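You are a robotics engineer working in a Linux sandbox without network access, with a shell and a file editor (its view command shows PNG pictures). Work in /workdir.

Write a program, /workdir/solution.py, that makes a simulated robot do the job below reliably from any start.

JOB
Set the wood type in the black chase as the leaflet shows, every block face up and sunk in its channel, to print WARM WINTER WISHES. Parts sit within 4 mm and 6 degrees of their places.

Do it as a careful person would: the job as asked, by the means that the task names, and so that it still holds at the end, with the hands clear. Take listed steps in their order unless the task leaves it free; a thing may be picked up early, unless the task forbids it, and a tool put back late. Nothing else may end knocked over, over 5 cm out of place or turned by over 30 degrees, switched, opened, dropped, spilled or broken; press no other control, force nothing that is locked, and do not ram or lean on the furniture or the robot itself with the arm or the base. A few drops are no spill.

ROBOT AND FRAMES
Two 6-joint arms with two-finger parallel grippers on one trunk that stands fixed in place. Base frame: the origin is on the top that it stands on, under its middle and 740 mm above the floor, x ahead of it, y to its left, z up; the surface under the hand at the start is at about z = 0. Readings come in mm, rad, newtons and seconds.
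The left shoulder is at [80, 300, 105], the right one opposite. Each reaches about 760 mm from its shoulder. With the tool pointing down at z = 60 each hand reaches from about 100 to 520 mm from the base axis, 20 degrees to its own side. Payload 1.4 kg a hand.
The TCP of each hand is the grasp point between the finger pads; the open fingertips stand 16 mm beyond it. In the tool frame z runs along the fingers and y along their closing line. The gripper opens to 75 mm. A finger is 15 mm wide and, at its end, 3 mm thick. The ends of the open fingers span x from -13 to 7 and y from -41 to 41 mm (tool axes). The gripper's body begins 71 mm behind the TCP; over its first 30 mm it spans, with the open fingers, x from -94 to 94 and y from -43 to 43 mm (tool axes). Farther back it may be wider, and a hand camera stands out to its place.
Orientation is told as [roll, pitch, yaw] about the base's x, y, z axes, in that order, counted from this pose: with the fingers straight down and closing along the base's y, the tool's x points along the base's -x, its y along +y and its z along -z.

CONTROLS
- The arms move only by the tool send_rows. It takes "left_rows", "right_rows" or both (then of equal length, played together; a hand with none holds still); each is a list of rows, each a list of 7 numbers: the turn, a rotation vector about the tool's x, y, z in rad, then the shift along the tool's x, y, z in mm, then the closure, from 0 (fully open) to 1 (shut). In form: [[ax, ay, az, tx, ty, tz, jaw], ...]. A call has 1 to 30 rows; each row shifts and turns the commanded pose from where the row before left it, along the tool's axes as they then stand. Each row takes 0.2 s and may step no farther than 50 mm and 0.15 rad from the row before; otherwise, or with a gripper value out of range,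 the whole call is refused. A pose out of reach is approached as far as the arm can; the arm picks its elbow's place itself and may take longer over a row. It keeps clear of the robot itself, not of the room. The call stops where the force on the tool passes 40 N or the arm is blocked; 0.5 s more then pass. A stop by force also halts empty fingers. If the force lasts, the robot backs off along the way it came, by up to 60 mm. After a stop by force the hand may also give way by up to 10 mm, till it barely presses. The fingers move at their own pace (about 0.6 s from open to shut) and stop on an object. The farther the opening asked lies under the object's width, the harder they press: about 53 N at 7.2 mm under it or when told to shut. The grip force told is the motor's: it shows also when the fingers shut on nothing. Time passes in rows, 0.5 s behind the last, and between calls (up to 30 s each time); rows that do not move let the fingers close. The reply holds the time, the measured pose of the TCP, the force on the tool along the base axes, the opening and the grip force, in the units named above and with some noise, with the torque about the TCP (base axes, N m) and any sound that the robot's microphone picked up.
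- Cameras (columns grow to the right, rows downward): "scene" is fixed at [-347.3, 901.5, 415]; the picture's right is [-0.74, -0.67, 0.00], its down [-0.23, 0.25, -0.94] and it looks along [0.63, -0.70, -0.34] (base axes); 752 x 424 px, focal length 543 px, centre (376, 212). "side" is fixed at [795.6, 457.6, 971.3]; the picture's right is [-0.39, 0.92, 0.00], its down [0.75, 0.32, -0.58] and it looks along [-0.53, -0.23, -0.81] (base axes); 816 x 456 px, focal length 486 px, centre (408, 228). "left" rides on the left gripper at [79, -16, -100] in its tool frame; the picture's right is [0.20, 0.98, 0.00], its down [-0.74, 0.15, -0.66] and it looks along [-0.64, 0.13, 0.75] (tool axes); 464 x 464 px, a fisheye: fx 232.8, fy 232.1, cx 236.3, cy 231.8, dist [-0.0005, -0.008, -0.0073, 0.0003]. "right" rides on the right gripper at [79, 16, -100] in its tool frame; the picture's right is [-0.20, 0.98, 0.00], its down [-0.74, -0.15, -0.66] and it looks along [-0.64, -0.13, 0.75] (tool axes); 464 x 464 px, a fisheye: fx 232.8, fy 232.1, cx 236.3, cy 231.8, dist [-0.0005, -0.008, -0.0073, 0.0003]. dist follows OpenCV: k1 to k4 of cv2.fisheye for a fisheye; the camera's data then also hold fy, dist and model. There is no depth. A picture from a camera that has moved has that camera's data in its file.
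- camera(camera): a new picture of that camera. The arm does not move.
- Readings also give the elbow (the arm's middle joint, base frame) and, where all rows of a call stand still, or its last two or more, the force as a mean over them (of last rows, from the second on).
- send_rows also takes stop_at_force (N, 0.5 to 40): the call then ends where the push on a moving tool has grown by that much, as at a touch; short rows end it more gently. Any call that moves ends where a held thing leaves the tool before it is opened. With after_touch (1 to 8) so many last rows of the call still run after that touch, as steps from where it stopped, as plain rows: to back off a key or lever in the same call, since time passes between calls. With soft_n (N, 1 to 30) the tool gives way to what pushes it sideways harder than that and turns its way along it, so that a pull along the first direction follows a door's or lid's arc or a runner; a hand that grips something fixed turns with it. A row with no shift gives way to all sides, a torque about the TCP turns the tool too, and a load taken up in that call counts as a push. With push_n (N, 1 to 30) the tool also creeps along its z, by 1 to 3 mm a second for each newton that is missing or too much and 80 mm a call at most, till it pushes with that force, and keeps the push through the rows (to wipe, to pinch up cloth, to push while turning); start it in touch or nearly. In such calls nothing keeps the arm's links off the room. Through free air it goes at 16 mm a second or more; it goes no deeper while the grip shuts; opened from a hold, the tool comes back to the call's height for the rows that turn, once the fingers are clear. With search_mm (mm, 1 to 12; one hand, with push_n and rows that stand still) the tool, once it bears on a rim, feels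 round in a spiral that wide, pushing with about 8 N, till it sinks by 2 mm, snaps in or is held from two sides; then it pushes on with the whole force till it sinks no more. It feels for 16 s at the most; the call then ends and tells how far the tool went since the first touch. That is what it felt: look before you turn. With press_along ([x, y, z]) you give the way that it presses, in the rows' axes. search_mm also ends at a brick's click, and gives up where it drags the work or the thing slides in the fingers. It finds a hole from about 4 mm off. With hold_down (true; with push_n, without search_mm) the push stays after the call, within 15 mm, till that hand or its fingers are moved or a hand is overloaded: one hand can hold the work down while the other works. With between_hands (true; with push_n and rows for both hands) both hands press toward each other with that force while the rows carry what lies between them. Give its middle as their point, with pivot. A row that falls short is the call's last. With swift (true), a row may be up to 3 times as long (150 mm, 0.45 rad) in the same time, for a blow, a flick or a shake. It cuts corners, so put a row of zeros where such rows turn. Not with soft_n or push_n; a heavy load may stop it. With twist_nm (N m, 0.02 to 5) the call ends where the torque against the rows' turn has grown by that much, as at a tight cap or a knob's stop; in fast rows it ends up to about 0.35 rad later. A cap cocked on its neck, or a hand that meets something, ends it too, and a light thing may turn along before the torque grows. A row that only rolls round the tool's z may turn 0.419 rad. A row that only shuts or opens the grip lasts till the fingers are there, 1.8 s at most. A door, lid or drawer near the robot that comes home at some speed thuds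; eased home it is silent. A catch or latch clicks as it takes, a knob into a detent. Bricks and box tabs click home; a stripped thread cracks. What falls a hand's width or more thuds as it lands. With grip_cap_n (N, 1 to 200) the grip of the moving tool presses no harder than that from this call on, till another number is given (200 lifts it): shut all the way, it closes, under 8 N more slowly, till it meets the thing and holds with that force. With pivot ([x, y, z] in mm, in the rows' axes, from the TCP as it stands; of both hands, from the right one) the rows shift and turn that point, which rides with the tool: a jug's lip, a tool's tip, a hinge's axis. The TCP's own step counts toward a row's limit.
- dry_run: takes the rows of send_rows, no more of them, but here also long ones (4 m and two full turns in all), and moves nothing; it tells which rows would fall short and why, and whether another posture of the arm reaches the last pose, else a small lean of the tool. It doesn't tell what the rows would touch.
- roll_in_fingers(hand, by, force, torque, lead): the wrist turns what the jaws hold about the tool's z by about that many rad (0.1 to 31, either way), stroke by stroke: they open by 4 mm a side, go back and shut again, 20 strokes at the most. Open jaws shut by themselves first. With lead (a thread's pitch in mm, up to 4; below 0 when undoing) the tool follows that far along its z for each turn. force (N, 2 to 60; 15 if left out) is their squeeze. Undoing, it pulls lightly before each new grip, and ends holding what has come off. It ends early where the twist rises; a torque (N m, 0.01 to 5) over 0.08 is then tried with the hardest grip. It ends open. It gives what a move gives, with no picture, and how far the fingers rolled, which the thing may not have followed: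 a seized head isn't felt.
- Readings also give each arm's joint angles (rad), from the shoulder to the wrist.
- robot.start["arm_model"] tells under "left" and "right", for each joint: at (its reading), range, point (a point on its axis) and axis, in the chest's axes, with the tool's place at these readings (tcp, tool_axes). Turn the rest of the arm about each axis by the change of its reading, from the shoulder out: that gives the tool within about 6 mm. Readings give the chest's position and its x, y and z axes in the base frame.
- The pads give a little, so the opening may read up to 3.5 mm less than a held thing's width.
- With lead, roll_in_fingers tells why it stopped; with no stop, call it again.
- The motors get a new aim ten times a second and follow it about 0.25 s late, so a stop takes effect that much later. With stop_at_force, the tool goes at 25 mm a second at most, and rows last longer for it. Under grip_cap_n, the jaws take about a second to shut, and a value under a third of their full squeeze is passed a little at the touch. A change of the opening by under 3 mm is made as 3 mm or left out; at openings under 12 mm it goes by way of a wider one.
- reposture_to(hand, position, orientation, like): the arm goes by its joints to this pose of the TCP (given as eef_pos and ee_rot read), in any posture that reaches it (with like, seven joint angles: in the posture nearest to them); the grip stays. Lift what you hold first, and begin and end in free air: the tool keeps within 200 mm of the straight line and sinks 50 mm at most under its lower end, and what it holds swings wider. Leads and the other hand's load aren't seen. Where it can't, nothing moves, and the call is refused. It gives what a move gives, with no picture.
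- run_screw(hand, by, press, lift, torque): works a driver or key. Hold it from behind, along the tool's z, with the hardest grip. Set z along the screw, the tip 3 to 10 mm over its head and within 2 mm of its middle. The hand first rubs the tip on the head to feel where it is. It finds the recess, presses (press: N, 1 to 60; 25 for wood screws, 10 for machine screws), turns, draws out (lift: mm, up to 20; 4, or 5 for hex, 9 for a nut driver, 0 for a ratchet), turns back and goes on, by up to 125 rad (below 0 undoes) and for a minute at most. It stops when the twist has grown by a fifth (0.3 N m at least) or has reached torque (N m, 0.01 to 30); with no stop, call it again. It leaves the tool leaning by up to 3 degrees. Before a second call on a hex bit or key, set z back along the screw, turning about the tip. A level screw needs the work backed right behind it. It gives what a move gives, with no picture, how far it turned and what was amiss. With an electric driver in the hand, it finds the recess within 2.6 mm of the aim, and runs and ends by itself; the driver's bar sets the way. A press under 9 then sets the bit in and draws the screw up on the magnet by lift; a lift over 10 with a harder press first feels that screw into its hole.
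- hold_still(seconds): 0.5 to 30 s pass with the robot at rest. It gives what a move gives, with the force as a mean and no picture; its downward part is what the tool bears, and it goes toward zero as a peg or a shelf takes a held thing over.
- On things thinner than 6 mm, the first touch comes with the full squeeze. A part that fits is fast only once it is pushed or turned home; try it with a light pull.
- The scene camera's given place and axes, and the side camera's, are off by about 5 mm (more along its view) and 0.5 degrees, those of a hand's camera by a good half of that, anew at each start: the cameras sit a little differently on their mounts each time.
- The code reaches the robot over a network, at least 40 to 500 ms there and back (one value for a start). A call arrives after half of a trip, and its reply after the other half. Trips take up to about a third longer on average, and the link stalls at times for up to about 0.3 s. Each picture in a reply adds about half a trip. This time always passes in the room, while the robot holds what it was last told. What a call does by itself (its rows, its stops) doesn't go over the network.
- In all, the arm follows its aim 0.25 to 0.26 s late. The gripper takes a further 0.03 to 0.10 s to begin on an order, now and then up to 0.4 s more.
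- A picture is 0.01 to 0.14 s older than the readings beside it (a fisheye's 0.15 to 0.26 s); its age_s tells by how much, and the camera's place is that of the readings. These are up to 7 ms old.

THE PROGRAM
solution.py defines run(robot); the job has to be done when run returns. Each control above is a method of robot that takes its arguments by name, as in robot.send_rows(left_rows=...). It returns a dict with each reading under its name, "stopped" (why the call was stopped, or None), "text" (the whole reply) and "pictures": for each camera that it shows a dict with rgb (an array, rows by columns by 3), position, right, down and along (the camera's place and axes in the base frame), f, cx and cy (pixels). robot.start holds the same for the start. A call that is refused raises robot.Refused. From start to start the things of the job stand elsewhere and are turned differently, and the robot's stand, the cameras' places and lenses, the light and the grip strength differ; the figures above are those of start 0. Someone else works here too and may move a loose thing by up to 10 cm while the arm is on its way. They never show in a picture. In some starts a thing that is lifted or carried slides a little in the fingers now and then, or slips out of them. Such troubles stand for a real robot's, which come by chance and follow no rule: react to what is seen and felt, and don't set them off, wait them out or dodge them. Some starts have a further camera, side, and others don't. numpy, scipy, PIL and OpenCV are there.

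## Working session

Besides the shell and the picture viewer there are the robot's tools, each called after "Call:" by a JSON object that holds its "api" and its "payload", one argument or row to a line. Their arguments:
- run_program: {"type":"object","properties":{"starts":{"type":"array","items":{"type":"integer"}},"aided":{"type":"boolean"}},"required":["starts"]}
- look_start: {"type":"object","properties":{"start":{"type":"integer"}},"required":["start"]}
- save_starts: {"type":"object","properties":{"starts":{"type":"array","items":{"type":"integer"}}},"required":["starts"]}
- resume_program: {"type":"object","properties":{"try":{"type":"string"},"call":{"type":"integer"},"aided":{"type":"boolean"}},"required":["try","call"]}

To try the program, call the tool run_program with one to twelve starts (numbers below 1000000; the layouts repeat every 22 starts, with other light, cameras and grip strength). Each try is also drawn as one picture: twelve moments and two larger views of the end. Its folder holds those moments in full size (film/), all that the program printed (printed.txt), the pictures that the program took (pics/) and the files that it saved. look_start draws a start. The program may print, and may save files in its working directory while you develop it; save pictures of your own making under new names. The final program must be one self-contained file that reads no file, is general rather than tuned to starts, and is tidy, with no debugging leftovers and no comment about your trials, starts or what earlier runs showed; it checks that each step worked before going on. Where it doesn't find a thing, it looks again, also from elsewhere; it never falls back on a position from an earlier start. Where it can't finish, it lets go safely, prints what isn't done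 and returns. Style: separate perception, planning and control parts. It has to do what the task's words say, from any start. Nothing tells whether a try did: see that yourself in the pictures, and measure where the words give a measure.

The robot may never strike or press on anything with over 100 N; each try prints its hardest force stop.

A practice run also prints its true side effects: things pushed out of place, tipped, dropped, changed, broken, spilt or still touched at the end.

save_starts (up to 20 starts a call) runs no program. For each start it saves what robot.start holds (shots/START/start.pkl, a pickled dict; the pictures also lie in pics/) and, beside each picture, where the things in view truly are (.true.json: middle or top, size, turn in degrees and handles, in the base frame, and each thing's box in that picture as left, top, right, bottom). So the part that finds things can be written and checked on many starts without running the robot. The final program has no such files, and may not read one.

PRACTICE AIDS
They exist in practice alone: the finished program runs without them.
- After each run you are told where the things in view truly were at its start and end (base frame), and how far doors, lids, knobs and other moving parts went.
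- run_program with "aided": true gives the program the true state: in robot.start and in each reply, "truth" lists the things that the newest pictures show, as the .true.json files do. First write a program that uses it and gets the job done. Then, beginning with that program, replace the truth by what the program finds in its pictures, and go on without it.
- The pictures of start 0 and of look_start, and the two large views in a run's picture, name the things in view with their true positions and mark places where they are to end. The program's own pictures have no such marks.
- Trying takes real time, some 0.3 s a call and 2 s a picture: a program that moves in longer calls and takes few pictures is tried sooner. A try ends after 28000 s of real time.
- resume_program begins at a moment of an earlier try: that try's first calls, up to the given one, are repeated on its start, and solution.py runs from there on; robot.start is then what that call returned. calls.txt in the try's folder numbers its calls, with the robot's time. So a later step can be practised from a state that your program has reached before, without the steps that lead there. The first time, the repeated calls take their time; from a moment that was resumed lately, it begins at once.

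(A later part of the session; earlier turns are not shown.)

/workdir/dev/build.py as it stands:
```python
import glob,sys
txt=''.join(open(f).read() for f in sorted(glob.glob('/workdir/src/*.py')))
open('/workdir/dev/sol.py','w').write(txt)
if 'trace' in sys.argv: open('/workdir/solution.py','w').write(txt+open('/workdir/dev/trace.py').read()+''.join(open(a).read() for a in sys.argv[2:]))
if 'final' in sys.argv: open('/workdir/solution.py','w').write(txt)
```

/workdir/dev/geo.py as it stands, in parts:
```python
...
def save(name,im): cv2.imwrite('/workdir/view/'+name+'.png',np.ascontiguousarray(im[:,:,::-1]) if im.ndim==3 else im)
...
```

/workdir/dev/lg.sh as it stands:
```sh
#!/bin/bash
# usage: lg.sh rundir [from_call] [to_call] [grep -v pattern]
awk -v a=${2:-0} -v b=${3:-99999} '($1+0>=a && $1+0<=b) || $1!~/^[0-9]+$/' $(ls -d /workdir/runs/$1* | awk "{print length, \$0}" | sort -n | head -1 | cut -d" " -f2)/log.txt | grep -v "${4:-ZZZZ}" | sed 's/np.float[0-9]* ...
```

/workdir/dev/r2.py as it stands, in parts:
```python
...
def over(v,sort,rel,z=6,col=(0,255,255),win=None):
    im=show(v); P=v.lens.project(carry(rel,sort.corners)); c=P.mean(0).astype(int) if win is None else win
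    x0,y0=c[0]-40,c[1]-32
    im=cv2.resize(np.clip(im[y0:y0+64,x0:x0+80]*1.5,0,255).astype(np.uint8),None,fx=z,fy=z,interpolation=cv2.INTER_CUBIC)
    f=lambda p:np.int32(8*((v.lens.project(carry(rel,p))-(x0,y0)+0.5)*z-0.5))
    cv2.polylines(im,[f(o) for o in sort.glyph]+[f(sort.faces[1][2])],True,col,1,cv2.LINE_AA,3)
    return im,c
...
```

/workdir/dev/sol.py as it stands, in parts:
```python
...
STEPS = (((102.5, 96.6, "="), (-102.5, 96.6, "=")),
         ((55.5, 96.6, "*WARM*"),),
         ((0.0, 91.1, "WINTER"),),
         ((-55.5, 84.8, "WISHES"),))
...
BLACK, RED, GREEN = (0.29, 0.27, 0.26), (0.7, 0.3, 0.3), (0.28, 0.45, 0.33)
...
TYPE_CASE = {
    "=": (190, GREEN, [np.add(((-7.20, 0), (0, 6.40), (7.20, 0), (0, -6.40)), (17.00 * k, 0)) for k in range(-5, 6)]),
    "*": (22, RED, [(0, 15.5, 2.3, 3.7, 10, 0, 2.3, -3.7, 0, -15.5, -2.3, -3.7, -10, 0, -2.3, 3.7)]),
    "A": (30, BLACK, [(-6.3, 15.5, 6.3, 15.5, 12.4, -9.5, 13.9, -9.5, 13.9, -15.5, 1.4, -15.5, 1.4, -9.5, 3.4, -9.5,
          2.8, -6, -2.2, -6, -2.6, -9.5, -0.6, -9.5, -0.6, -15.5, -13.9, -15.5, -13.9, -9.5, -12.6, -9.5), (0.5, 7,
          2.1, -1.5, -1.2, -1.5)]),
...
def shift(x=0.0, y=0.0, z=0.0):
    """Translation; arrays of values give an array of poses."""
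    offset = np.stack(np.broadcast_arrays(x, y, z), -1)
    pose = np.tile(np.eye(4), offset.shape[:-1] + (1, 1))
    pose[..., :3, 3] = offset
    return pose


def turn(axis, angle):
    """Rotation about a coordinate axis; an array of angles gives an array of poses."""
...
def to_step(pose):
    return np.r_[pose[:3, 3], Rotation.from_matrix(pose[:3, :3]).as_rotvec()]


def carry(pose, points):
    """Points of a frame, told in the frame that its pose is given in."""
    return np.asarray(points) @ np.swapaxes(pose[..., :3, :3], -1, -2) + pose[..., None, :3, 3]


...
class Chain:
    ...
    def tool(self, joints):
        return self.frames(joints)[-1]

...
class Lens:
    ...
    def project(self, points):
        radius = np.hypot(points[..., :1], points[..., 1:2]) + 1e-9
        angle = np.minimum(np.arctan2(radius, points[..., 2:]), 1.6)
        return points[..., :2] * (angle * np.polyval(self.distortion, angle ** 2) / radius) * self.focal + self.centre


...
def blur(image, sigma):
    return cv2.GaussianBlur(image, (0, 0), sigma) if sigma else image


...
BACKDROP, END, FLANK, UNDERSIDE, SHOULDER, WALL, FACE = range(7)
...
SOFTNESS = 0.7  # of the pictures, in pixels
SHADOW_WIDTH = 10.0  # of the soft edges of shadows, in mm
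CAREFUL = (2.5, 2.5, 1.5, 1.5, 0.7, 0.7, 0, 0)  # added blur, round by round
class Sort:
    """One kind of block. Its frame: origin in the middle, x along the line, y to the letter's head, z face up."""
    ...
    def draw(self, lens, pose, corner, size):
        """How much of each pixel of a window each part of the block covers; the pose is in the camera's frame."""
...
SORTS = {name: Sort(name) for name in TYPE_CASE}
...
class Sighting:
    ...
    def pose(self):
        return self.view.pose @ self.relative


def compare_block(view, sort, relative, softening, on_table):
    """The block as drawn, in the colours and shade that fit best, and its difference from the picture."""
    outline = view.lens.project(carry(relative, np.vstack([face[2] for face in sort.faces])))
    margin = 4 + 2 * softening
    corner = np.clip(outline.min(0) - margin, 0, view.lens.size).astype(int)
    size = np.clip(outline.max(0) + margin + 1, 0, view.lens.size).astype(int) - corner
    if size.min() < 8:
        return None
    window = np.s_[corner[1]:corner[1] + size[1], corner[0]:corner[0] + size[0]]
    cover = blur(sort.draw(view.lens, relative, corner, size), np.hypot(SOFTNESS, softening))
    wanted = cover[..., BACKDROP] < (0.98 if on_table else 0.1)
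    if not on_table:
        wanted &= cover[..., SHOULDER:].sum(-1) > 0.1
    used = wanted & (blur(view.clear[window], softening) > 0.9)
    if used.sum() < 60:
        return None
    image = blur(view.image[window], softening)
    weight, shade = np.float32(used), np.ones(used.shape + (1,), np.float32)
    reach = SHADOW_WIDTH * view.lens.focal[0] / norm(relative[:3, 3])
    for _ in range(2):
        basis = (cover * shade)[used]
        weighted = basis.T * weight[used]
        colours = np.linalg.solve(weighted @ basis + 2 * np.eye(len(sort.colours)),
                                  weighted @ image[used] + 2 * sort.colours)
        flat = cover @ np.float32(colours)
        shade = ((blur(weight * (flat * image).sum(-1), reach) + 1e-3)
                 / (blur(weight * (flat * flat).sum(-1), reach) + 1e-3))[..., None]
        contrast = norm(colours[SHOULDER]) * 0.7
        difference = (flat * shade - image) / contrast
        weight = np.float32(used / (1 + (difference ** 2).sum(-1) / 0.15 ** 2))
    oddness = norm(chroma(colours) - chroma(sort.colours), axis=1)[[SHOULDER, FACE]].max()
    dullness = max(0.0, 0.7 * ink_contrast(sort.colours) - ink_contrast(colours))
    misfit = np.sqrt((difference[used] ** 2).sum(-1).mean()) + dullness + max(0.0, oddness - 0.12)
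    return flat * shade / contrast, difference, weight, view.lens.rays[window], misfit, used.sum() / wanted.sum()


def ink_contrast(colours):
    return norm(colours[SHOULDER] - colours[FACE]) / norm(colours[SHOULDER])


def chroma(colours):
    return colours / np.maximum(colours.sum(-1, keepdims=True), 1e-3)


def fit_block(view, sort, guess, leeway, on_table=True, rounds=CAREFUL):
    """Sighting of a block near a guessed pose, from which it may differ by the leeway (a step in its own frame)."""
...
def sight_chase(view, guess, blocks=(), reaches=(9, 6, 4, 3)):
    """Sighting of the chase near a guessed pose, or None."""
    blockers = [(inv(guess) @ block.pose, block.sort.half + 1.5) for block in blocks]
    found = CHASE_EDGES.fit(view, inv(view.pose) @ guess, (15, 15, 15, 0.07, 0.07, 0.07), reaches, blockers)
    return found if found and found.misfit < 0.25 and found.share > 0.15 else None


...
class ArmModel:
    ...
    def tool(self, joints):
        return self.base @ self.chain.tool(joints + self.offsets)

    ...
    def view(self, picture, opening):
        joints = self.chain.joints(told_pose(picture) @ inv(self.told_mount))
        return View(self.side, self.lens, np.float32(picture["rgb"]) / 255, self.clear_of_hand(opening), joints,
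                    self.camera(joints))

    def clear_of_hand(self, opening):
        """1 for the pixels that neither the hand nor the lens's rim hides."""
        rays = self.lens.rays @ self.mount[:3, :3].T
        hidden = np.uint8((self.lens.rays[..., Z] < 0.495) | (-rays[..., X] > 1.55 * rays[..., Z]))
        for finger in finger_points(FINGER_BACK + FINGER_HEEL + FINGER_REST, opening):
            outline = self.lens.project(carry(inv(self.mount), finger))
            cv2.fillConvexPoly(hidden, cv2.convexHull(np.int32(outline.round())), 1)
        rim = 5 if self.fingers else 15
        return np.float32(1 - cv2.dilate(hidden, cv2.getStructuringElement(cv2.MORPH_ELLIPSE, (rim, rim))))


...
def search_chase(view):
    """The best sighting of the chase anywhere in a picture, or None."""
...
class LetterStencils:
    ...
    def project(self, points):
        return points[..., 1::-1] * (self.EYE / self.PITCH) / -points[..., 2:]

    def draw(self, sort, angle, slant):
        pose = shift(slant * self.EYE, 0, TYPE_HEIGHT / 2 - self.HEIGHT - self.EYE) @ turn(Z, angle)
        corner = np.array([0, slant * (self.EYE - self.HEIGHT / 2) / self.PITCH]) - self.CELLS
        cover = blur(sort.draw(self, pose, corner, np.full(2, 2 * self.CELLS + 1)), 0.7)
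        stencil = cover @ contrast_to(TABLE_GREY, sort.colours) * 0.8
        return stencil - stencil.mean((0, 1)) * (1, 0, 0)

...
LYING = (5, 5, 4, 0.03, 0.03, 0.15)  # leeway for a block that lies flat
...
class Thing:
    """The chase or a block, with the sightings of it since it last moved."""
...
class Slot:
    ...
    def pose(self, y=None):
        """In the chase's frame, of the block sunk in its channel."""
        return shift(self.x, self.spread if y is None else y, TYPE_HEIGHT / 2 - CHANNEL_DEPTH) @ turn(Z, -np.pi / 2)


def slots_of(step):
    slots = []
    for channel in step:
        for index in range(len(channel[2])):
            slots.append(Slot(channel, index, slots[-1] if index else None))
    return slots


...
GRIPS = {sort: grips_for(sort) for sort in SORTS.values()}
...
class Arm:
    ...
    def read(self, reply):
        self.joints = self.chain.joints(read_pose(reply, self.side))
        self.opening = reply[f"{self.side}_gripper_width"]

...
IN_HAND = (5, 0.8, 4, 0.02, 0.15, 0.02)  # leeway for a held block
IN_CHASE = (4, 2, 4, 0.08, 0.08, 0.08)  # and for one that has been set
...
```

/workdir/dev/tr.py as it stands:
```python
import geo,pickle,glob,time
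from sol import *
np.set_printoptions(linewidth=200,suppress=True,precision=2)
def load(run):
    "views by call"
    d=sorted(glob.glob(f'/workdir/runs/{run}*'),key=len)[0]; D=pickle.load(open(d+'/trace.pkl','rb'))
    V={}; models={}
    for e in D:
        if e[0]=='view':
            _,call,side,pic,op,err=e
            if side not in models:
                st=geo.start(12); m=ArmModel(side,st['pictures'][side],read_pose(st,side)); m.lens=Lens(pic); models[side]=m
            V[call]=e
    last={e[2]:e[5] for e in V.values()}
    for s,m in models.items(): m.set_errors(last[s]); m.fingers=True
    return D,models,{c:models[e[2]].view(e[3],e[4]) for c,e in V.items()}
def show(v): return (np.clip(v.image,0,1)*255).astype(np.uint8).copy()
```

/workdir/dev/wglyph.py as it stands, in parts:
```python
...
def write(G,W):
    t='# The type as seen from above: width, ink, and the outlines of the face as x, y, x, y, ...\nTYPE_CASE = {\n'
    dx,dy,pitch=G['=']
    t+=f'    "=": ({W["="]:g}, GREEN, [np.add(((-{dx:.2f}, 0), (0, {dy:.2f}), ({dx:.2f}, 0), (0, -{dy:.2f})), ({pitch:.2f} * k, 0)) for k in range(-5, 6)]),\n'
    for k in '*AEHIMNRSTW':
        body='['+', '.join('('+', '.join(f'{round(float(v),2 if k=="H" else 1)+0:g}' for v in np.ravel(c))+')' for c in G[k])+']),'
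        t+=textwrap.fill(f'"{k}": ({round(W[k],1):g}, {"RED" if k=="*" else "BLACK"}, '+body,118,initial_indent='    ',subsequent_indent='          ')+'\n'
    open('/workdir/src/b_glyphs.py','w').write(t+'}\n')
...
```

View /workdir/view/a.png

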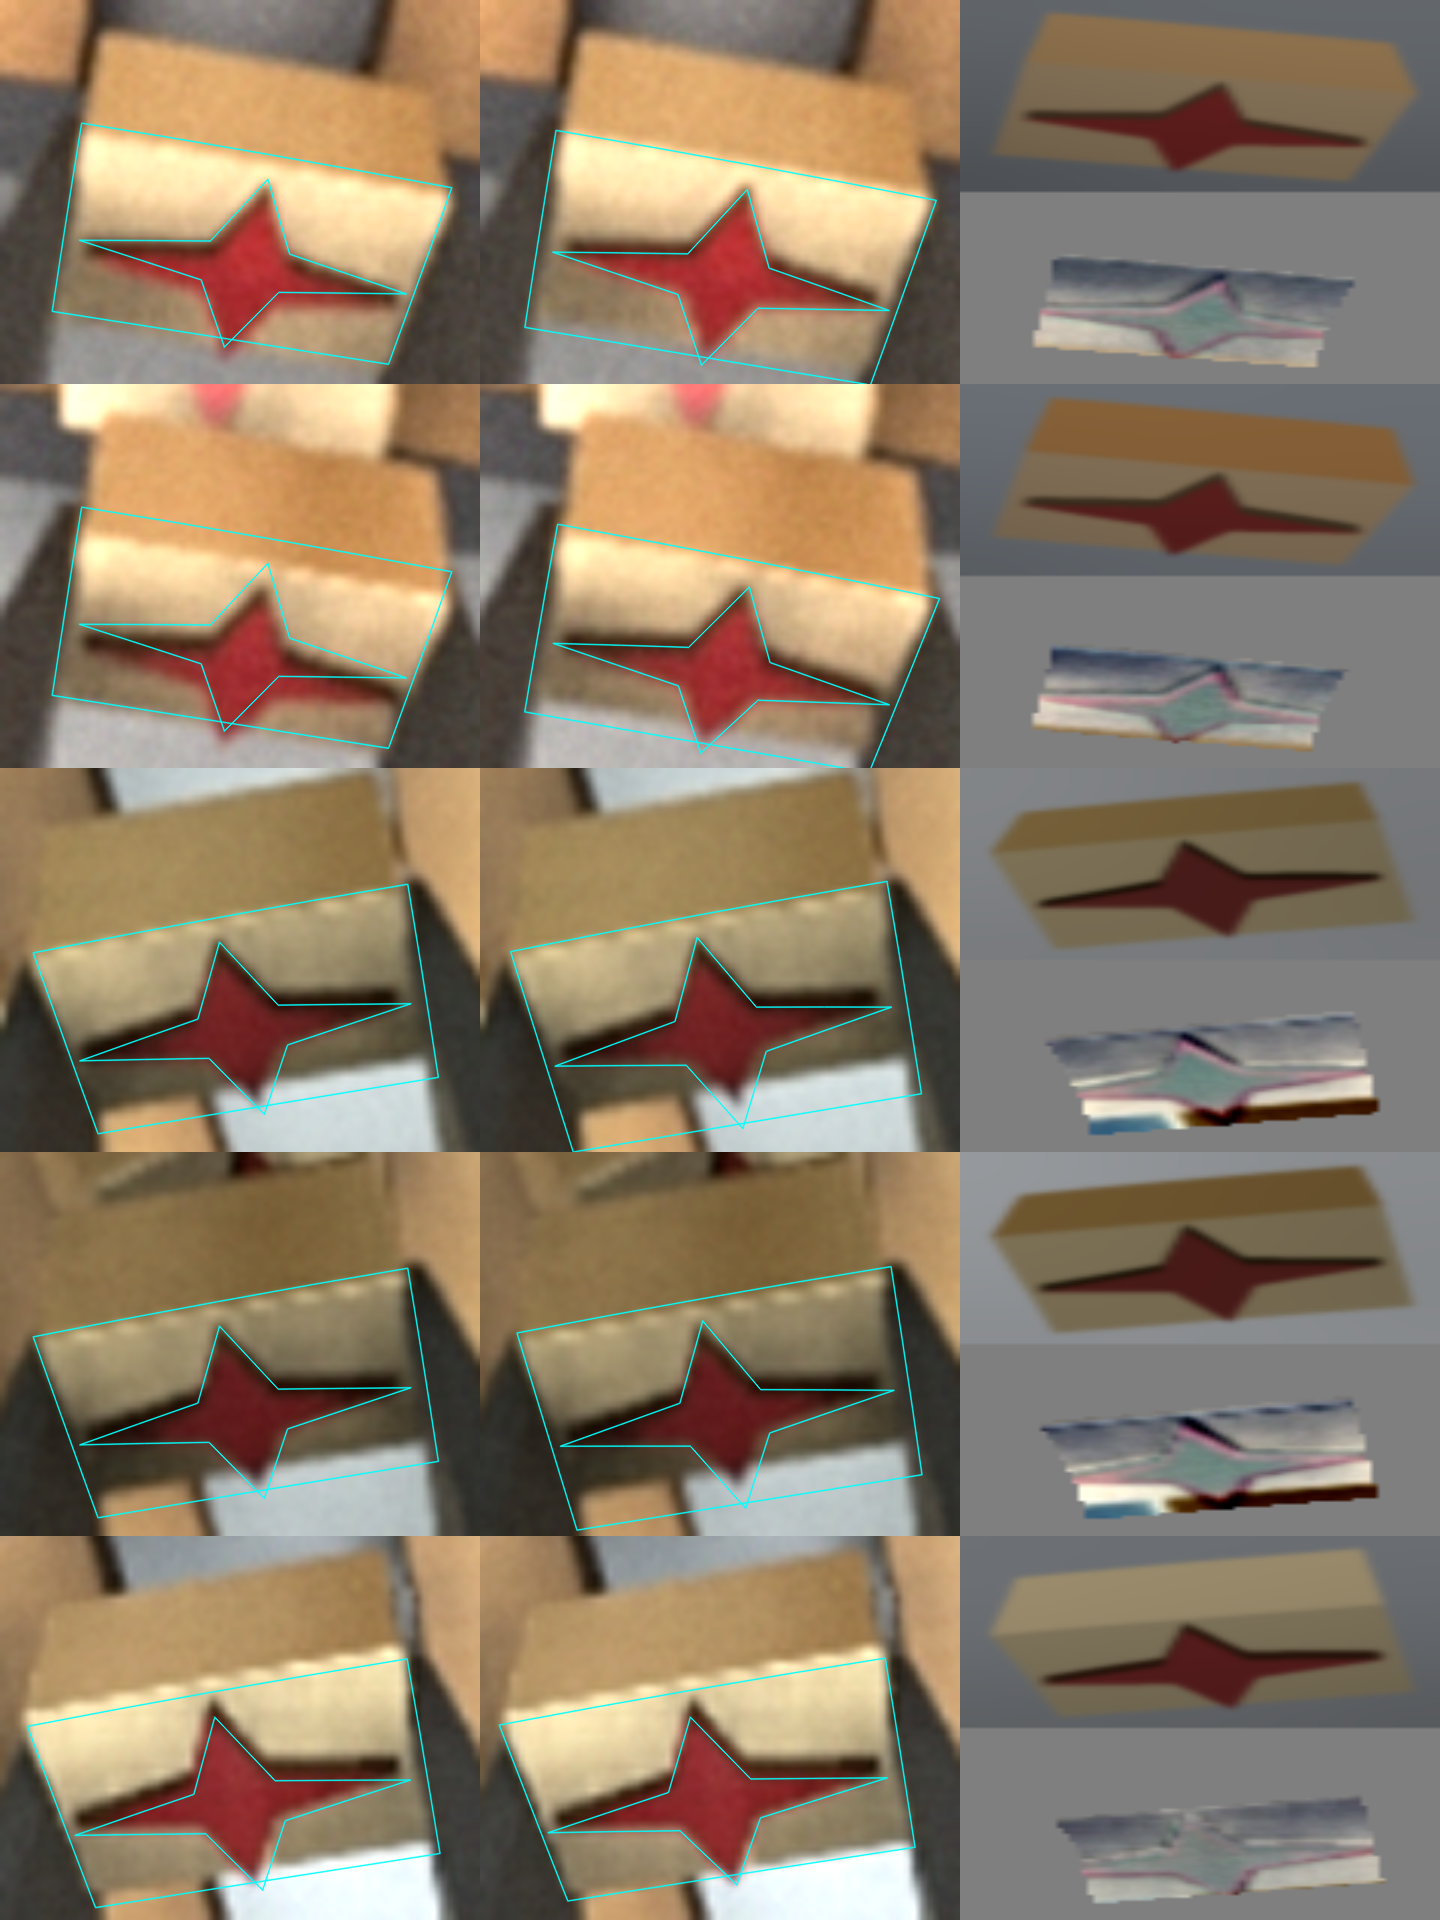

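```bash
cd /workdir && python3 - <<'E'
s=open('src/d_fit.py').read()
a=s.index('def compare_block'); b=s.index('def ink_contrast')
s=s[:a]+'''def compare_block(view, sort, relative, softening, on_table):
    """The block as drawn, in the colours and shade that fit best, and its difference from the picture.

    Off the table only its top is drawn, among whatever colours the picture shows round that.
    """
    outline = view.lens.project(carry(relative, np.vstack([face[2] for face in sort.faces])))
    margin = 4 + 2 * softening if on_table else 7 + 3 * softening
    corner = np.clip(outline.min(0) - margin, 0, view.lens.size).astype(int)
    size = np.clip(outline.max(0) + margin + 1, 0, view.lens.size).astype(int) - corner
    if size.min() < 8:
        return None
    window = np.s_[corner[1]:corner[1] + size[1], corner[0]:corner[0] + size[0]]
    cover = blur(sort.draw(view.lens, relative, corner, size), np.hypot(SOFTNESS, softening))
    image, clear = blur(view.image[window], softening), blur(view.clear[window], softening) > 0.9
    wanted, ground = cover[..., BACKDROP] < 0.98, 0
    if not on_table:
        around = cover[..., :SHOULDER].sum(-1, keepdims=True)
        outside = np.float32(around > 0.97) * clear[..., None]
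        near = blur(outside, 1 + softening)
        ground = around * blur(image * outside, 1 + softening) / (near[..., None] + 1e-6)
        wanted, clear = around[..., 0] < 0.9, clear & ((around[..., 0] < 0.03) | (near > 0.005))
        cover[..., :SHOULDER] = 0
    used, image = wanted & clear, image - ground
    if used.sum() < 60:
        return None
    weight, shade = np.float32(used), np.ones(used.shape + (1,), np.float32)
    reach = SHADOW_WIDTH[on_table] * view.lens.focal[0] / norm(relative[:3, 3])
    for _ in range(2):
        basis = (cover * shade)[used]
        weighted = basis.T * weight[used]
        colours = np.linalg.solve(weighted @ basis + 2 * np.eye(len(sort.colours)),
                                  weighted @ image[used] + 2 * sort.colours)
        flat = cover @ np.float32(colours)
        shade = ((blur(weight * (flat * image).sum(-1), reach) + 1e-3)
                 / (blur(weight * (flat * flat).sum(-1), reach) + 1e-3))[..., None]
        contrast = norm(colours[SHOULDER]) * 0.7
        difference = (flat * shade - image) / contrast
        weight = np.float32(used / (1 + (difference ** 2).sum(-1) / 0.15 ** 2))
    oddness = norm(chroma(colours) - chroma(sort.colours), axis=1)[[SHOULDER, FACE]].max()
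    dullness = max(0.0, 0.7 * ink_contrast(sort.colours) - ink_contrast(colours))
    misfit = np.sqrt((difference[used] ** 2).sum(-1).mean()) + dullness + max(0.0, oddness - 0.12)
    drawn = (flat * shade + ground) / contrast
    return drawn, difference, weight, view.lens.rays[window], misfit, used.sum() / wanted.sum()


'''+s[b:]
s=s.replace("SHADOW_WIDTH = 10.0  # of the soft edges of shadows, in mm","SHADOW_WIDTH = {True: 10.0, False: 3.0}  # of the soft edges of shadows in mm, on the table and under the hand")
open('src/d_fit.py','w').write(s)
E
cd dev; python3 build.py; cat > r3.py <<'E'
from tr import *
from r2 import over
import sol
from scipy.optimize import minimize
# star outline from views on the table
S=[]
for run in ('009','010_start7','010_start1','010_start12'):
    D,M,V=load(run)
    for e in D:
        if e[0]=='block' and e[2]=='*' and (not e[5] or e[5][0]) and e[4]<0.13: S.append((V[e[1]],e[3],e[4]))
print(len(S),[round(s[2],3) for s in S])
def star(p):
    a,b,c,d,t=p
    TYPE_CASE['*']=(22,RED,[(t,a,c,d,b,t,b,-t,c,-d,t,-a,-t,-a,-c,-d,-b,-t,-b,t,-c,d,-t,a)]); return Sort('*')
def cost(p):
    s=star(p); return np.mean([fit_block(v,s,v.pose@rel,LYING,True,(0,0)).misfit for v,rel,_ in S])
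p=np.array([15.5,10,2.3,3.7,0.01]); print(cost(p))
r=minimize(cost,p,method='Nelder-Mead',options=dict(maxfev=250,initial_simplex=np.vstack([p,p+np.diag([-1.5,-1,.5,.5,.3])])))
print(r.x,r.fun)
E
time python3 r3.py
```

```text
6 [np.float64(0.075), np.float64(0.098), np.float64(0.095), np.float64(0.1), np.float64(0.109), np.float64(0.087)]
0.09339522848626584
[15.39  9.94  2.59  3.54 -0.02] 0.0919435547430767
real	0m15.559s
user	0m15.144s
sys	0m0.547s
```

```bash
cd /workdir; sed -i 's/\[(0, 15.5, 2.3, 3.7, 10, 0, 2.3, -3.7, 0, -15.5, -2.3, -3.7, -10, 0, -2.3, 3.7)\]/[(0, 15.4, 2.6, 3.5, 10, 0, 2.6, -3.5, 0, -15.4, -2.6, -3.5, -10, 0, -2.6, 3.5)]/' src/b_glyphs.py
python3 - <<'E'
s=open('/workdir/src/f_calib.py').read()
s=s.replace('''    def clear_of_hand(self, opening):
        """1 for the pixels that neither the hand nor the lens's rim hides."""
''','''    def clear_of_hand(self, opening, for_held=False):
        """1 for the pixels in which neither the hand nor the lens's rim hides the room, or a thing between the fingers."""
''').replace('''            outline = self.lens.project(carry(inv(self.mount), finger))
            cv2.fillConvexPoly(hidden, cv2.convexHull(np.int32(outline.round())), 1)
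''','''            if not for_held or self.mount[1, 3] * np.sign(finger[:, Y].mean()) > opening / 2 + 2:
                outline = self.lens.project(carry(inv(self.mount), finger))
                cv2.fillConvexPoly(hidden, cv2.convexHull(np.int32(outline.round())), 1)
''')
open('/workdir/src/f_calib.py','w').write(s)
E
cd dev; python3 build.py; cat > r4.py <<'E'
from tr import *
from r2 import over
import sol,dataclasses
s=SORTS['*']; ims=[]
R={r:load(r) for r in ('010_start7','010_start1','010_start12')}
for sw in (10,5,3,2):
  sol.SHADOW_WIDTH[False]=sw; print('shadow',sw)
  for run,calls in (('010_start7',(104,120)),('010_start1',(122,135)),('010_start12',(142,))):
    D,M,V=R[run]
    for c in calls:
        v=V[c]; tool=M[v.side].tool(v.joints); v=dataclasses.replace(v,clear=M[v.side].clear_of_hand(33,True))
        g=GRIPS[s][0][0]; out=[]
        for d in ((0,0,0),(3,0,-2),(-3,0,2)):
            f=fit_block(v,s,tool@inv(g.hold)@shift(*d),IN_HAND,False); out.append(f"{f.misfit:.3f} {to_step(g.hold@inv(tool)@f.pose)[[0,1,2,4]]}")
        print(run,c,*out,np.sqrt(np.diag(f.covariance))[[0,2,4]])
        if sw==3:
            b,_=over(v,s,f.relative)
            cc=compare_block(v,s,f.relative,0,False)
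            d=np.hstack([cc[0]*.5,0.5+cc[1]*(cc[2]>0)[...,None]]); d=(np.clip(d,0,1)*255).astype(np.uint8); d=cv2.resize(d,(960,384))
            ims+=[np.hstack([b,d])]
geo.save('a',cv2.resize(np.vstack(ims),None,fx=.7,fy=.7,interpolation=cv2.INTER_AREA))
E
python3 r4.py
```

```text
shadow 10
010_start7 104 0.250 [ 1.63  0.35 -1.38  0.05] 0.201 [ 2.24  0.68 -2.35  0.15] 0.271 [-0.64  0.3  -0.99  0.12] [0.39 0.35 0.01]
010_start7 120 0.247 [ 2.12  0.48 -0.87  0.11] 0.218 [ 2.61  0.63 -1.44  0.16] 0.314 [ 1.19  0.45 -0.65  0.02] [0.42 0.46 0.02]
010_start1 122 0.253 [ 0.43 -0.88 -3.07  0.23] 0.253 [ 0.73 -0.94 -3.43  0.23] 0.256 [ 0.22 -0.8  -2.82  0.22] [0.38 0.32 0.01]
010_start1 135 0.273 [ 2.37 -1.02 -5.73  0.22] 0.275 [ 2.46 -1.04 -5.88  0.23] 0.294 [ 1.97 -0.94 -5.38  0.21] [0.42 0.37 0.01]
010_start12 142 0.200 [ 0.22 -0.76 -2.17  0.09] 0.199 [ 0.4  -0.78 -2.38  0.1 ] 0.210 [-0.26 -0.63 -1.53  0.07] [0.31 0.32 0.01]
shadow 5
010_start7 104 0.154 [ 1.39  0.13 -0.28 -0.03] 0.149 [ 2.23  0.3  -1.15  0.01] 0.174 [ 0.48  0.19 -0.59  0.03] [0.36 0.36 0.01]
010_start7 120 0.195 [ 1.05  0.31 -0.21  0.09] 0.185 [ 1.73  0.45 -0.7   0.12] 0.259 [ 0.76  0.36 -0.46  0.02] [0.42 0.47 0.01]
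010_start1 122 0.192 [ 0.06 -0.79 -2.8   0.22] 0.190 [ 0.27 -0.83 -2.99  0.22] 0.234 [-0.67 -0.57 -2.23  0.13] [0.36 0.34 0.01]
010_start1 135 0.219 [ 1.97 -0.86 -5.5   0.21] 0.210 [ 2.33 -1.03 -5.85  0.22] 0.260 [ 0.94 -0.61 -4.41  0.13] [0.4  0.39 0.01]
010_start12 142 0.130 [-0.15 -0.67 -1.72  0.08] 0.133 [ 0.19 -0.73 -2.19  0.08] 0.166 [-0.76 -0.51 -0.93  0.  ] [0.3  0.33 0.01]
shadow 3
010_start7 104 0.112 [ 1.41  0.18 -0.49 -0.03] 0.108 [ 1.69  0.15 -0.3  -0.04] 0.129 [ 0.67  0.29 -0.77  0.03] [0.34 0.35 0.01]
010_start7 120 0.155 [ 0.78  0.28 -0.3   0.1 ] 0.142 [ 1.06  0.33 -0.26  0.1 ] 0.233 [ 0.28  0.27 -0.24  0.02] [0.41 0.46 0.01]
010_start1 122 0.163 [-0.64 -0.63 -2.27  0.17] 0.116 [ 0.07 -0.83 -2.85  0.22] 0.176 [-1.15 -0.45 -1.84  0.12] [0.34 0.34 0.01]
010_start1 135 0.190 [ 0.79 -0.53 -4.28  0.14] 0.135 [ 2.19 -0.93 -5.75  0.21] 0.190 [ 0.12 -0.34 -3.6   0.12] [0.41 0.4  0.01]
010_start12 142 0.125 [-0.38 -0.6  -1.45  0.04] 0.095 [-0.02 -0.72 -1.96  0.07] 0.135 [-0.8  -0.45 -0.89 -0.01] [0.26 0.3  0.01]
shadow 2
010_start7 104 0.098 [ 1.36  0.24 -0.5  -0.02] 0.093 [ 1.65  0.22 -0.39 -0.03] 0.111 [ 0.7   0.32 -0.86  0.02] [0.31 0.33 0.01]
010_start7 120 0.134 [ 0.71  0.32 -0.35  0.1 ] 0.119 [ 1.06  0.35 -0.29  0.1 ] 0.210 [0.05 0.25 0.02 0.  ] [0.4  0.46 0.01]
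010_start1 122 0.143 [-0.9  -0.66 -1.97  0.15] 0.105 [ 0.05 -0.86 -2.87  0.21] 0.153 [-1.41 -0.45 -1.57  0.11] [0.33 0.33 0.01]
010_start1 135 0.160 [ 0.78 -0.58 -4.31  0.13] 0.125 [ 2.01 -0.93 -5.47  0.2 ] 0.165 [-0.12 -0.26 -3.33  0.11] [0.36 0.36 0.01]
010_start12 142 0.117 [-0.53 -0.6  -1.22  0.03] 0.086 [-0.08 -0.71 -1.91  0.07] 0.121 [-0.89 -0.46 -0.79 -0.01] [0.25 0.29 0.01]
```

```bash
cd /workdir/dev; for r in 010_start1 010_start12 010_start7; do echo $r; W=260 ./lg.sh $r 0 999 "study\|   mv\|  open\|calib\|search_\|block" | grep "PLAN\|held\|SET\|sight" | sed 's/^\(.*PLAN.*\)(.(left\|right)/\1/' | cut -c1-230; done
```

```text
010_start1
 39 119.0 PLAN far border ('right', 'regrip', (4.1), '(400.7 -281.4 11.5 | 0.0 0.0 -57.0)', '->', '(139.5 47.5 11.5 | 0.0 0.0 105.0)', 'grip', '(1.0 0.0 15.0 | 180.0 0.0 180.0)')
 42 142.6 sight = ((0.089), (1.0), '(-2.3 0.6 1.4 | 4.0 0.4 0.2)')
 49 157.7 held (-0.8 -0.4 0.9 | -1.3 0.7 -0.1)
 54 166.5 PLAN far border ('left', 'set', (0.1), '(140.1 48.3 11.5 | 0.0 0.0 104.6)', '->', '(436.2 122.4 15.2 | 0.0 0.0 90.4)', 'grip', '(-1.0 0.0 15.0 | 180.0 0.0 -0.0)')
 57 175.8 sight = ((0.102), (1.0), '(1.9 2.3 1.4 | -1.1 0.2 -0.1)')
 64 187.9 held (0.9 -0.8 -0.0 | -2.5 -0.2 0.0)
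 73 201.8 sight = ((0.093), (1.0), '(0.9 1.3 1.0 | -1.0 -0.0 0.3)')
 73 201.8 SET far border (-2.7 -0.5 0.1 | -1.3 -0.1 -179.9)
 73 201.8 PLAN near border ('left', 'set', (4.9), '(540.5 386.2 11.5 | 0.0 0.0 -0.2)', '->', '(229.4 123.2 15.2 | 0.0 0.0 -89.5)', 'grip', '(-27.6 0.0 16.6 | 180.0 18.9 180.0)')
 75 209.6 sight = ((0.08), (1.0), '(0.2 2.3 0.7 | -0.8 -0.5 0.1)')
 84 226.5 held (0.1 -0.1 1.2 | -0.0 0.2 -0.4)
 94 241.2 sight = None
 96 244.1 PLAN near border ('left', 'set', (0.0), '(230.5 117.0 15.2 | 0.1 -1.3 -89.8)', '->', '(230.0 120.5 15.2 | 0.0 0.0 -89.5)', 'grip', '(1.0 0.0 15.0 | 180.0 0.0 180.0)')
 98 246.9 sight = ((0.092), (1.0), '(1.0 -0.5 6.7 | 1.3 -2.7 0.3)')
 104 256.2 held (0.4 0.6 0.8 | 1.3 -0.1 -0.1)
 113 270.1 sight = ((0.089), (1.0), '(0.0 -1.5 0.5 | 0.2 0.1 0.0)')
 113 270.1 SET near border (-1.4 -0.4 -0.2 | 0.8 -0.1 -0.2)
 113 270.1 PLAN * of *WARM* ('right', 'set', (1.8), '(298.7 -276.6 11.5 | 0.0 0.0 -144.9)', '->', '(388.8 40.1 15.2 | 0.0 0.0 -89.2)', 'grip', '(0.7 -0.0 15.9 | 180.0 8.6 -0.0)')
 116 277.0 sight * ((0.095), (1.0), '(-0.6 0.4 1.4 | -0.5 1.5 0.5)')
 126 293.2 PLAN * of *WARM* ('right', 'set', (2.0), '(451.4 -109.0 11.5 | 0.0 0.0 113.0)', '->', '(388.8 40.1 15.2 | 0.0 0.0 90.8)', 'grip', '(-0.7 0.0 15.9 | 180.0 8.6 180.0)')
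 128 296.9 sight * ((0.1), (1.0), '(0.0 -0.5 2.3 | 0.4 -1.0 0.6)')
 139 313.8 PLAN * of *WARM* ('right', 'set', (2.0), '(451.9 -108.8 13.8 | 0.0 0.0 113.6)', '->', '(388.8 40.1 15.2 | 0.0 0.0 -89.2)', 'grip', '(0.7 -0.0 15.9 | 180.0 8.6 -0.0)')
 141 320.9 sight * None
 141 320.9 PLAN * of *WARM* ('right', 'regrip', (4.2), '(299.3 -276.5 12.9 | 0.0 0.0 -144.4)', '->', '(138.7 87.5 11.5 | 0.0 0.0 165.0)', 'grip', '(-1.0 0.0 15.0 | 180.0 0.0 -0.0)')
 143 326.9 sight * None
010_start12
 91 273.1 PLAN far border ('left', 'set', (1.4), '(431.1 286.0 11.5 | 0.0 0.0 -88.6)', '->', '(436.1 27.3 15.2 | 0.0 0.0 91.0)', 'grip', '(0.7 -0.0 15.9 | 180.0 8.6 -0.0)')
 94 281.6 sight = ((0.098), (1.0), '(-0.2 -0.3 0.9 | 5.3 -0.1 -0.2)')
 103 299.3 held (0.7 -0.4 -0.3 | 0.2 -0.5 -0.1)
 112 313.8 sight = ((0.093), (1.0), '(-2.6 1.0 1.0 | -0.3 0.7 -0.3)')
 112 313.8 SET far border (-0.9 0.2 0.8 | -0.9 -0.3 179.9)
 112 313.8 PLAN near border ('right', 'set', (1.6), '(527.6 -292.7 11.5 | 0.0 0.0 -40.4)', '->', '(230.8 24.0 15.2 | 0.0 0.0 90.9)', 'grip', '(-0.7 0.0 15.9 | 180.0 8.6 180.0)')
 115 323.3 sight = None
 115 323.3 PLAN near border ('right', 'set', (0.5), '(483.1 -328.9 11.5 | 0.0 0.0 -39.9)', '->', '(230.8 24.0 15.2 | 0.0 0.0 90.9)', 'grip', '(1.0 0.0 15.0 | 180.0 0.0 180.0)')
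 117 327.3 sight = ((0.088), (1.0), '(-0.2 -1.7 1.6 | 1.3 0.3 0.0)')
 123 341.0 held (0.4 -0.8 -0.8 | -2.5 0.9 -0.2)
 132 356.1 sight = ((0.088), (1.0), '(0.9 2.0 0.9 | -1.2 -0.1 0.3)')
 132 356.1 SET near border (-2.3 0.0 -0.0 | -1.6 -0.0 -179.8)
 132 356.1 PLAN * of *WARM* ('right', 'set', (0.2), '(450.1 -400.6 11.5 | 0.0 0.0 -119.0)', '->', '(390.5 -61.3 15.2 | 0.0 0.0 90.6)', 'grip', '(1.0 0.0 15.0 | 180.0 0.0 180.0)')
 135 366.4 sight * ((0.109), (1.0), '(0.7 -1.9 0.5 | -0.7 -0.9 -0.3)')
 142 382.2 held (-1.6 -0.3 0.8 | -0.5 3.2 -0.6)
 149 394.3 sight * ((0.197), (1.0), '(-2.7 1.7 7.5 | -3.0 2.6 -2.9)')
 151 397.1 PLAN * of *WARM* ('right', 'set', (1.2), '(390.3 -63.3 21.6 | -3.2 2.5 87.9)', '->', '(390.6 -60.5 15.2 | 0.0 0.0 90.7)', 'grip', '(-0.7 0.0 15.9 | 180.0 8.6 180.0)')
 153 399.9 sight * ((0.127), (1.0), '(4.4 -0.0 -4.2 | 3.4 -3.8 2.2)')
 161 411.3 held (-0.7 -0.2 -1.6 | -1.1 5.3 -0.6)
 171 426.7 sight * None
 173 429.5 PLAN * of *WARM* ('right', 'set', (3.5), '(391.5 -60.2 15.2 | 0.0 -0.1 91.1)', '->', '(391.0 -59.9 15.2 | 0.0 0.0 90.8)', 'grip', '(1.0 0.0 15.0 | 180.0 0.0 180.0)')
 175 432.4 sight * None
 175 432.4 PLAN * of *WARM* ('right', 'regrip', (4.1), '(99.1 -67.6 11.5 | 0.0 0.0 -69.5)', '->', '(146.4 -166.4 11.5 | 0.0 0.0 15.0)', 'grip', '(0.0 1.0 15.0 | -180.0 0.0 -90.0)')
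 177 437.9 sight * ((0.087), (1.0), '(-0.1 -0.9 0.9 | 0.0 0.1 0.2)')
010_start7
 46 115.1 PLAN far border ('left', 'set', (0.1), '(294.9 32.4 11.5 | 0.0 0.0 -7.2)', '->', '(442.4 206.4 15.2 | 0.0 0.0 87.8)', 'grip', '(1.0 0.0 15.0 | 180.0 0.0 180.0)')
 49 142.0 sight = ((0.094), (1.0), '(-1.2 -0.9 0.9 | -6.8 0.1 -0.1)')
 55 153.2 held (-0.9 0.2 -0.4 | -0.9 0.1 -0.6)
 64 165.5 sight = ((0.087), (1.0), '(1.1 0.8 0.2 | -3.9 0.1 0.0)')
 64 165.5 SET far border (-1.9 0.5 0.1 | -4.4 0.1 179.7)
 64 165.5 PLAN near border ('left', 'set', (2.7), '(515.1 500.6 11.5 | 0.0 0.0 -4.5)', '->', '(236.5 215.7 15.2 | 0.0 0.0 -92.1)', 'grip', '(-2.6 0.0 16.6 | 180.0 18.9 180.0)')
 66 171.2 sight = ((0.078), (1.0), '(-0.2 0.3 2.4 | 0.9 -0.2 -0.0)')
 75 188.5 held (0.2 0.3 0.0 | -0.6 0.5 -0.2)
 96 220.6 sight = ((0.09), (1.0), '(1.6 -0.9 0.6 | -0.9 -0.3 -0.3)')
 96 220.6 SET near border (-1.3 -0.4 -0.2 | -0.8 0.0 -0.2)
 96 220.6 PLAN * of *WARM* ('left', 'set', (0.1), '(265.0 356.5 11.5 | 0.0 0.0 85.3)', '->', '(392.0 122.9 15.2 | 0.0 0.0 -92.0)', 'grip', '(1.0 0.0 15.0 | 180.0 0.0 180.0)')
 98 227.8 sight * ((0.075), (1.0), '(0.2 1.2 1.6 | -0.3 -1.2 -0.3)')
 108 245.5 PLAN * of *WARM* ('left', 'set', (0.1), '(263.8 356.8 13.1 | 0.0 0.0 85.0)', '->', '(392.0 122.9 15.2 | 0.0 0.0 88.0)', 'grip', '(-1.0 0.0 15.0 | 180.0 0.0 -0.0)')
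 110 248.8 sight * None
 110 248.8 PLAN * of *WARM* ('left', 'set', (1.7), '(458.3 57.0 11.5 | 0.0 0.0 121.2)', '->', '(392.0 122.9 15.2 | 0.0 0.0 88.0)', 'grip', '(0.7 -0.0 15.9 | 180.0 8.6 -0.0)')
 112 252.9 sight * ((0.098), (1.0), '(-1.0 0.4 0.8 | 0.7 1.6 -0.2)')
 124 268.7 PLAN * of *WARM* ('left', 'set', (4.8), '(458.4 55.9 12.3 | 0.0 0.0 121.0)', '->', '(392.0 122.9 15.2 | 0.0 0.0 88.0)', 'grip', '(0.7 -0.0 15.9 | 180.0 8.6 -0.0)')
 126 271.9 sight * None
```

```bash
cd /workdir; sed -i 's#reach = SHADOW_WIDTH\[on_table\] \* view.lens.focal\[0\] / norm(relative\[:3, 3\])#reach = max(SHADOW_WIDTH[on_table] * view.lens.focal[0] / norm(relative[:3, 3]), 4 * softening)#; s#^CAREFUL = .*#CAREFUL = (2.5, 2.5, 1.5, 1.5, 1.5, 0.7, 0.7, 0.7, 0, 0, 0)  \# added blur, round by round#' src/d_fit.py; cd dev; python3 build.py; cat > r5.py <<'E'
from tr import *
from r2 import over
import sol,dataclasses
s=SORTS['*']; ims=[]
R={r:load(r) for r in ('010_start7','010_start1','010_start12')}
def chase_of(D,M,V,c):
    return search_chase(V[c]) or None
slots=sum([slots_of(x) for x in STEPS],[])
cp={'010_start12':shift(333.5,25.5,15.7)@turn(Z,.012),'010_start1':shift(332.5,122.5,15.7)@turn(Z,.01),'010_start7':shift(339,210,15.7)@turn(Z,-.037)}
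for sw in (5,3):
  sol.SHADOW_WIDTH[False]=sw; print('shadow',sw)
  for run,calls,slot in (('010_start12',(149,153,171,175),slots[2]),('010_start1',(94,98,113),slots[1]),('010_start1',(73,),slots[0]),('010_start7',(120,),slots[2])):
    D,M,V=R[run]
    for c in calls:
        v=V[c]; ch=sight_chase(v,cp[run],reaches=(14,12,9,6,4,3))
        out=[]; s=slot.sort
        g=ch.pose@slot.pose(slot.packed)
        for d in ((0,0,0),(3,1,-2),(-3,-1,2)):
            f=fit_block(v,s,g@shift(*d),IN_CHASE,False); out.append(f"{f.misfit:.3f} {to_step(inv(g)@f.pose)}")
        print(run,c,round(ch.misfit,2),*out)
        if sw==3 and not s.is_border:
            b,_=over(v,s,f.relative)
            cc=compare_block(v,s,f.relative,0,False)
            d=np.hstack([cc[0]*.5,0.5+cc[1]*(cc[2]>0)[...,None]]); d=(np.clip(d,0,1)*255).astype(np.uint8); d=cv2.resize(d,(960,384))
            ims+=[np.hstack([b,d])]
geo.save('a',cv2.resize(np.vstack(ims),None,fx=.6,fy=.6,interpolation=cv2.INTER_AREA))
E
python3 r5.py
```

```text
shadow 5Traceback (most recent call last):
  File "/workdir/dev/r5.py", line 17, in <module>
    g=ch.pose@slot.pose(slot.packed)
      ^^^^^^^
AttributeError: 'NoneType' object has no attribute 'pose'
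```

```bash
cd /workdir/dev; for r in 010_start1 010_start12 010_start7; do ./lg.sh $r | grep calib | tail -1 | cut -c1-70; done;  ./lg.sh 010_start12 140 180 | grep chase
```

```text
 39 119.0 calib (333.7 121.6 15.7 | 0.0 0.0 0.4) [([ 3, 1, 1, 1, -14, 
 91 273.1 calib (333.6 25.5 15.7 | 0.0 0.0 1.0) [([ 3, 3, -1, 7, -19, 
 46 115.1 calib (340.0 210.4 15.7 | 0.0 0.0 -2.2) [([ -5, 5, 2, 4, -3,
 142 382.2 chase ((0.0), (0.28), '(-1.5 1.9 0.9 | -0.3 0.4 0.5)')
 149 394.3 chase ((0.03), (0.32), '(1.5 -1.1 1.1 | -0.1 0.2 -0.4)')
 161 411.3 chase ((0.0), (0.34), '(-1.1 1.3 0.4 | -0.3 0.2 0.4)')
 171 426.7 chase ((0.01), (0.43), '(1.3 -0.9 1.0 | -0.1 0.3 -0.3)')
```

```bash
cd /workdir/dev; cat >> tr.py <<'E'
E
python3 - <<'E'
s=open('r5.py').read()
s=s.replace("ch=sight_chase(v,cp[run],reaches=(14,12,9,6,4,3))","ch=sight_chase(v,cp[run],[Thing(cp[run]@k.pose(),k.sort) for k in slots[:3]])\n        if ch is None: print(run,c,'no chase'); continue")
open('r5.py','w').write(s)
E
python3 r5.py
```

```text
shadow 5
010_start12 149 0.0 0.102 [-3.75 -0.2  -0.8  -0.02  0.04  0.  ] 0.691 [ 5.12  0.28 -0.38  0.04 -0.28 -0.04] 0.100 [-3.68 -0.2  -0.76 -0.02  0.04  0.  ]
010_start12 153 0.0 0.108 [-3.03 -0.12 -0.39 -0.01  0.02 -0.  ] 0.704 [ 3.46  0.73 -1.68  0.06 -0.24 -0.06] 0.109 [-3.15 -0.17 -0.47 -0.02  0.02  0.  ]
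010_start12 171 0.01 0.112 [-5.36 -0.57 -1.32 -0.01  0.04  0.03] 0.700 [ 2.66  1.02 -1.18  0.04 -0.07 -0.02] 0.106 [-5.4  -0.58 -1.25 -0.01  0.04  0.03]
010_start12 175 0.0 0.096 [-5.53 -0.53 -1.84 -0.02  0.06  0.03] 0.690 [ 4.97  0.02  0.52  0.05 -0.19 -0.03] 0.092 [-5.42 -0.56 -1.69 -0.02  0.06  0.03]
010_start1 94 0.0 0.237 [ 1.39  0.35  3.7   0.01 -0.    0.  ] 0.231 [ 1.33 -0.02  4.1  -0.03 -0.    0.  ] 0.238 [ 1.64  0.72  3.87  0.05 -0.01  0.  ]
010_start1 98 0.0 0.173 [ 3.68  0.99  3.13  0.05 -0.01  0.  ] 0.147 [ 3.86  0.6   4.77  0.03 -0.05  0.  ] 0.638 [-2.36  0.78 -0.08  0.03 -0.01  0.  ]
010_start1 113 0.0 0.087 [-1.59 -1.06 -0.06 -0.05 -0.   -0.  ] 0.091 [-1.58 -0.91 -0.1  -0.03 -0.   -0.  ] 0.087 [-1.59 -1.27 -0.05 -0.07 -0.   -0.  ]
010_start1 73 0.0 0.100 [-2.74 -0.91 -0.3  -0.01 -0.    0.  ] 0.109 [-2.12 -0.63 -1.21  0.01 -0.01  0.  ] 0.102 [-2.75 -0.75 -0.29  0.01 -0.    0.  ]
010_start7 120 0.07 0.371 [-8.67 -1.88  8.53 -0.02  0.35  0.06] 0.462 [ 4.73  3.29 -8.5   0.02  0.2   0.09] 0.115 [-9.17 -1.49  6.72  0.07 -0.22  0.1 ]
shadow 3
010_start12 149 0.0 0.098 [-3.81 -0.17 -1.07 -0.02  0.04  0.  ] 0.618 [ 5.05  0.28 -0.7   0.04 -0.28 -0.04] 0.098 [-3.78 -0.16 -0.99 -0.02  0.04  0.  ]
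010_start12 153 0.0 0.101 [-3.29  0.01 -0.78 -0.01  0.02 -0.  ] 0.657 [ 3.51  0.75 -1.86  0.06 -0.24 -0.06] 0.102 [-3.25 -0.11 -0.6  -0.02  0.02  0.  ]
010_start12 171 0.01 0.109 [-5.39 -0.56 -1.35 -0.01  0.04  0.02] 0.616 [ 6.29 -0.43  2.29  0.02 -0.12 -0.03] 0.103 [-5.31 -0.59 -1.13 -0.01  0.04  0.03]
010_start12 175 0.0 0.086 [-5.25 -0.43 -1.65 -0.    0.05  0.02] 0.576 [ 4.65 -0.15  0.23  0.04 -0.14 -0.03] 0.086 [-5.46 -0.39 -1.84 -0.    0.05  0.02]
010_start1 94 0.0 0.229 [ 1.58  0.33  3.34 -0.   -0.    0.  ] 0.224 [ 1.45 -0.05  3.83 -0.04 -0.    0.  ] 0.230 [ 1.79  0.68  3.51  0.04 -0.01  0.  ]
010_start1 98 0.0 0.160 [ 3.67  1.    2.92  0.05 -0.01  0.  ] 0.141 [ 3.84  0.62  4.42  0.03 -0.04  0.  ] 0.601 [-3.16  0.83  0.55  0.02 -0.02  0.  ]
010_start1 113 0.0 0.077 [-1.6  -1.07 -0.08 -0.05 -0.   -0.  ] 0.080 [-1.58 -0.94 -0.11 -0.03 -0.   -0.  ] 0.077 [-1.6  -1.29 -0.05 -0.07 -0.   -0.  ]
010_start1 73 0.0 0.091 [-2.75 -0.89 -0.33 -0.01 -0.    0.  ] 0.107 [-1.88 -0.63 -1.58  0.01 -0.01  0.  ] 0.093 [-2.75 -0.69 -0.31  0.01 -0.    0.  ]
010_start7 120 0.07 0.367 [-8.16 -1.81  7.76 -0.01  0.34  0.06] 0.443 [ 4.28  3.   -7.49  0.03  0.19  0.1 ] 0.091 [-8.96 -1.44  6.69  0.08 -0.23  0.11]
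```

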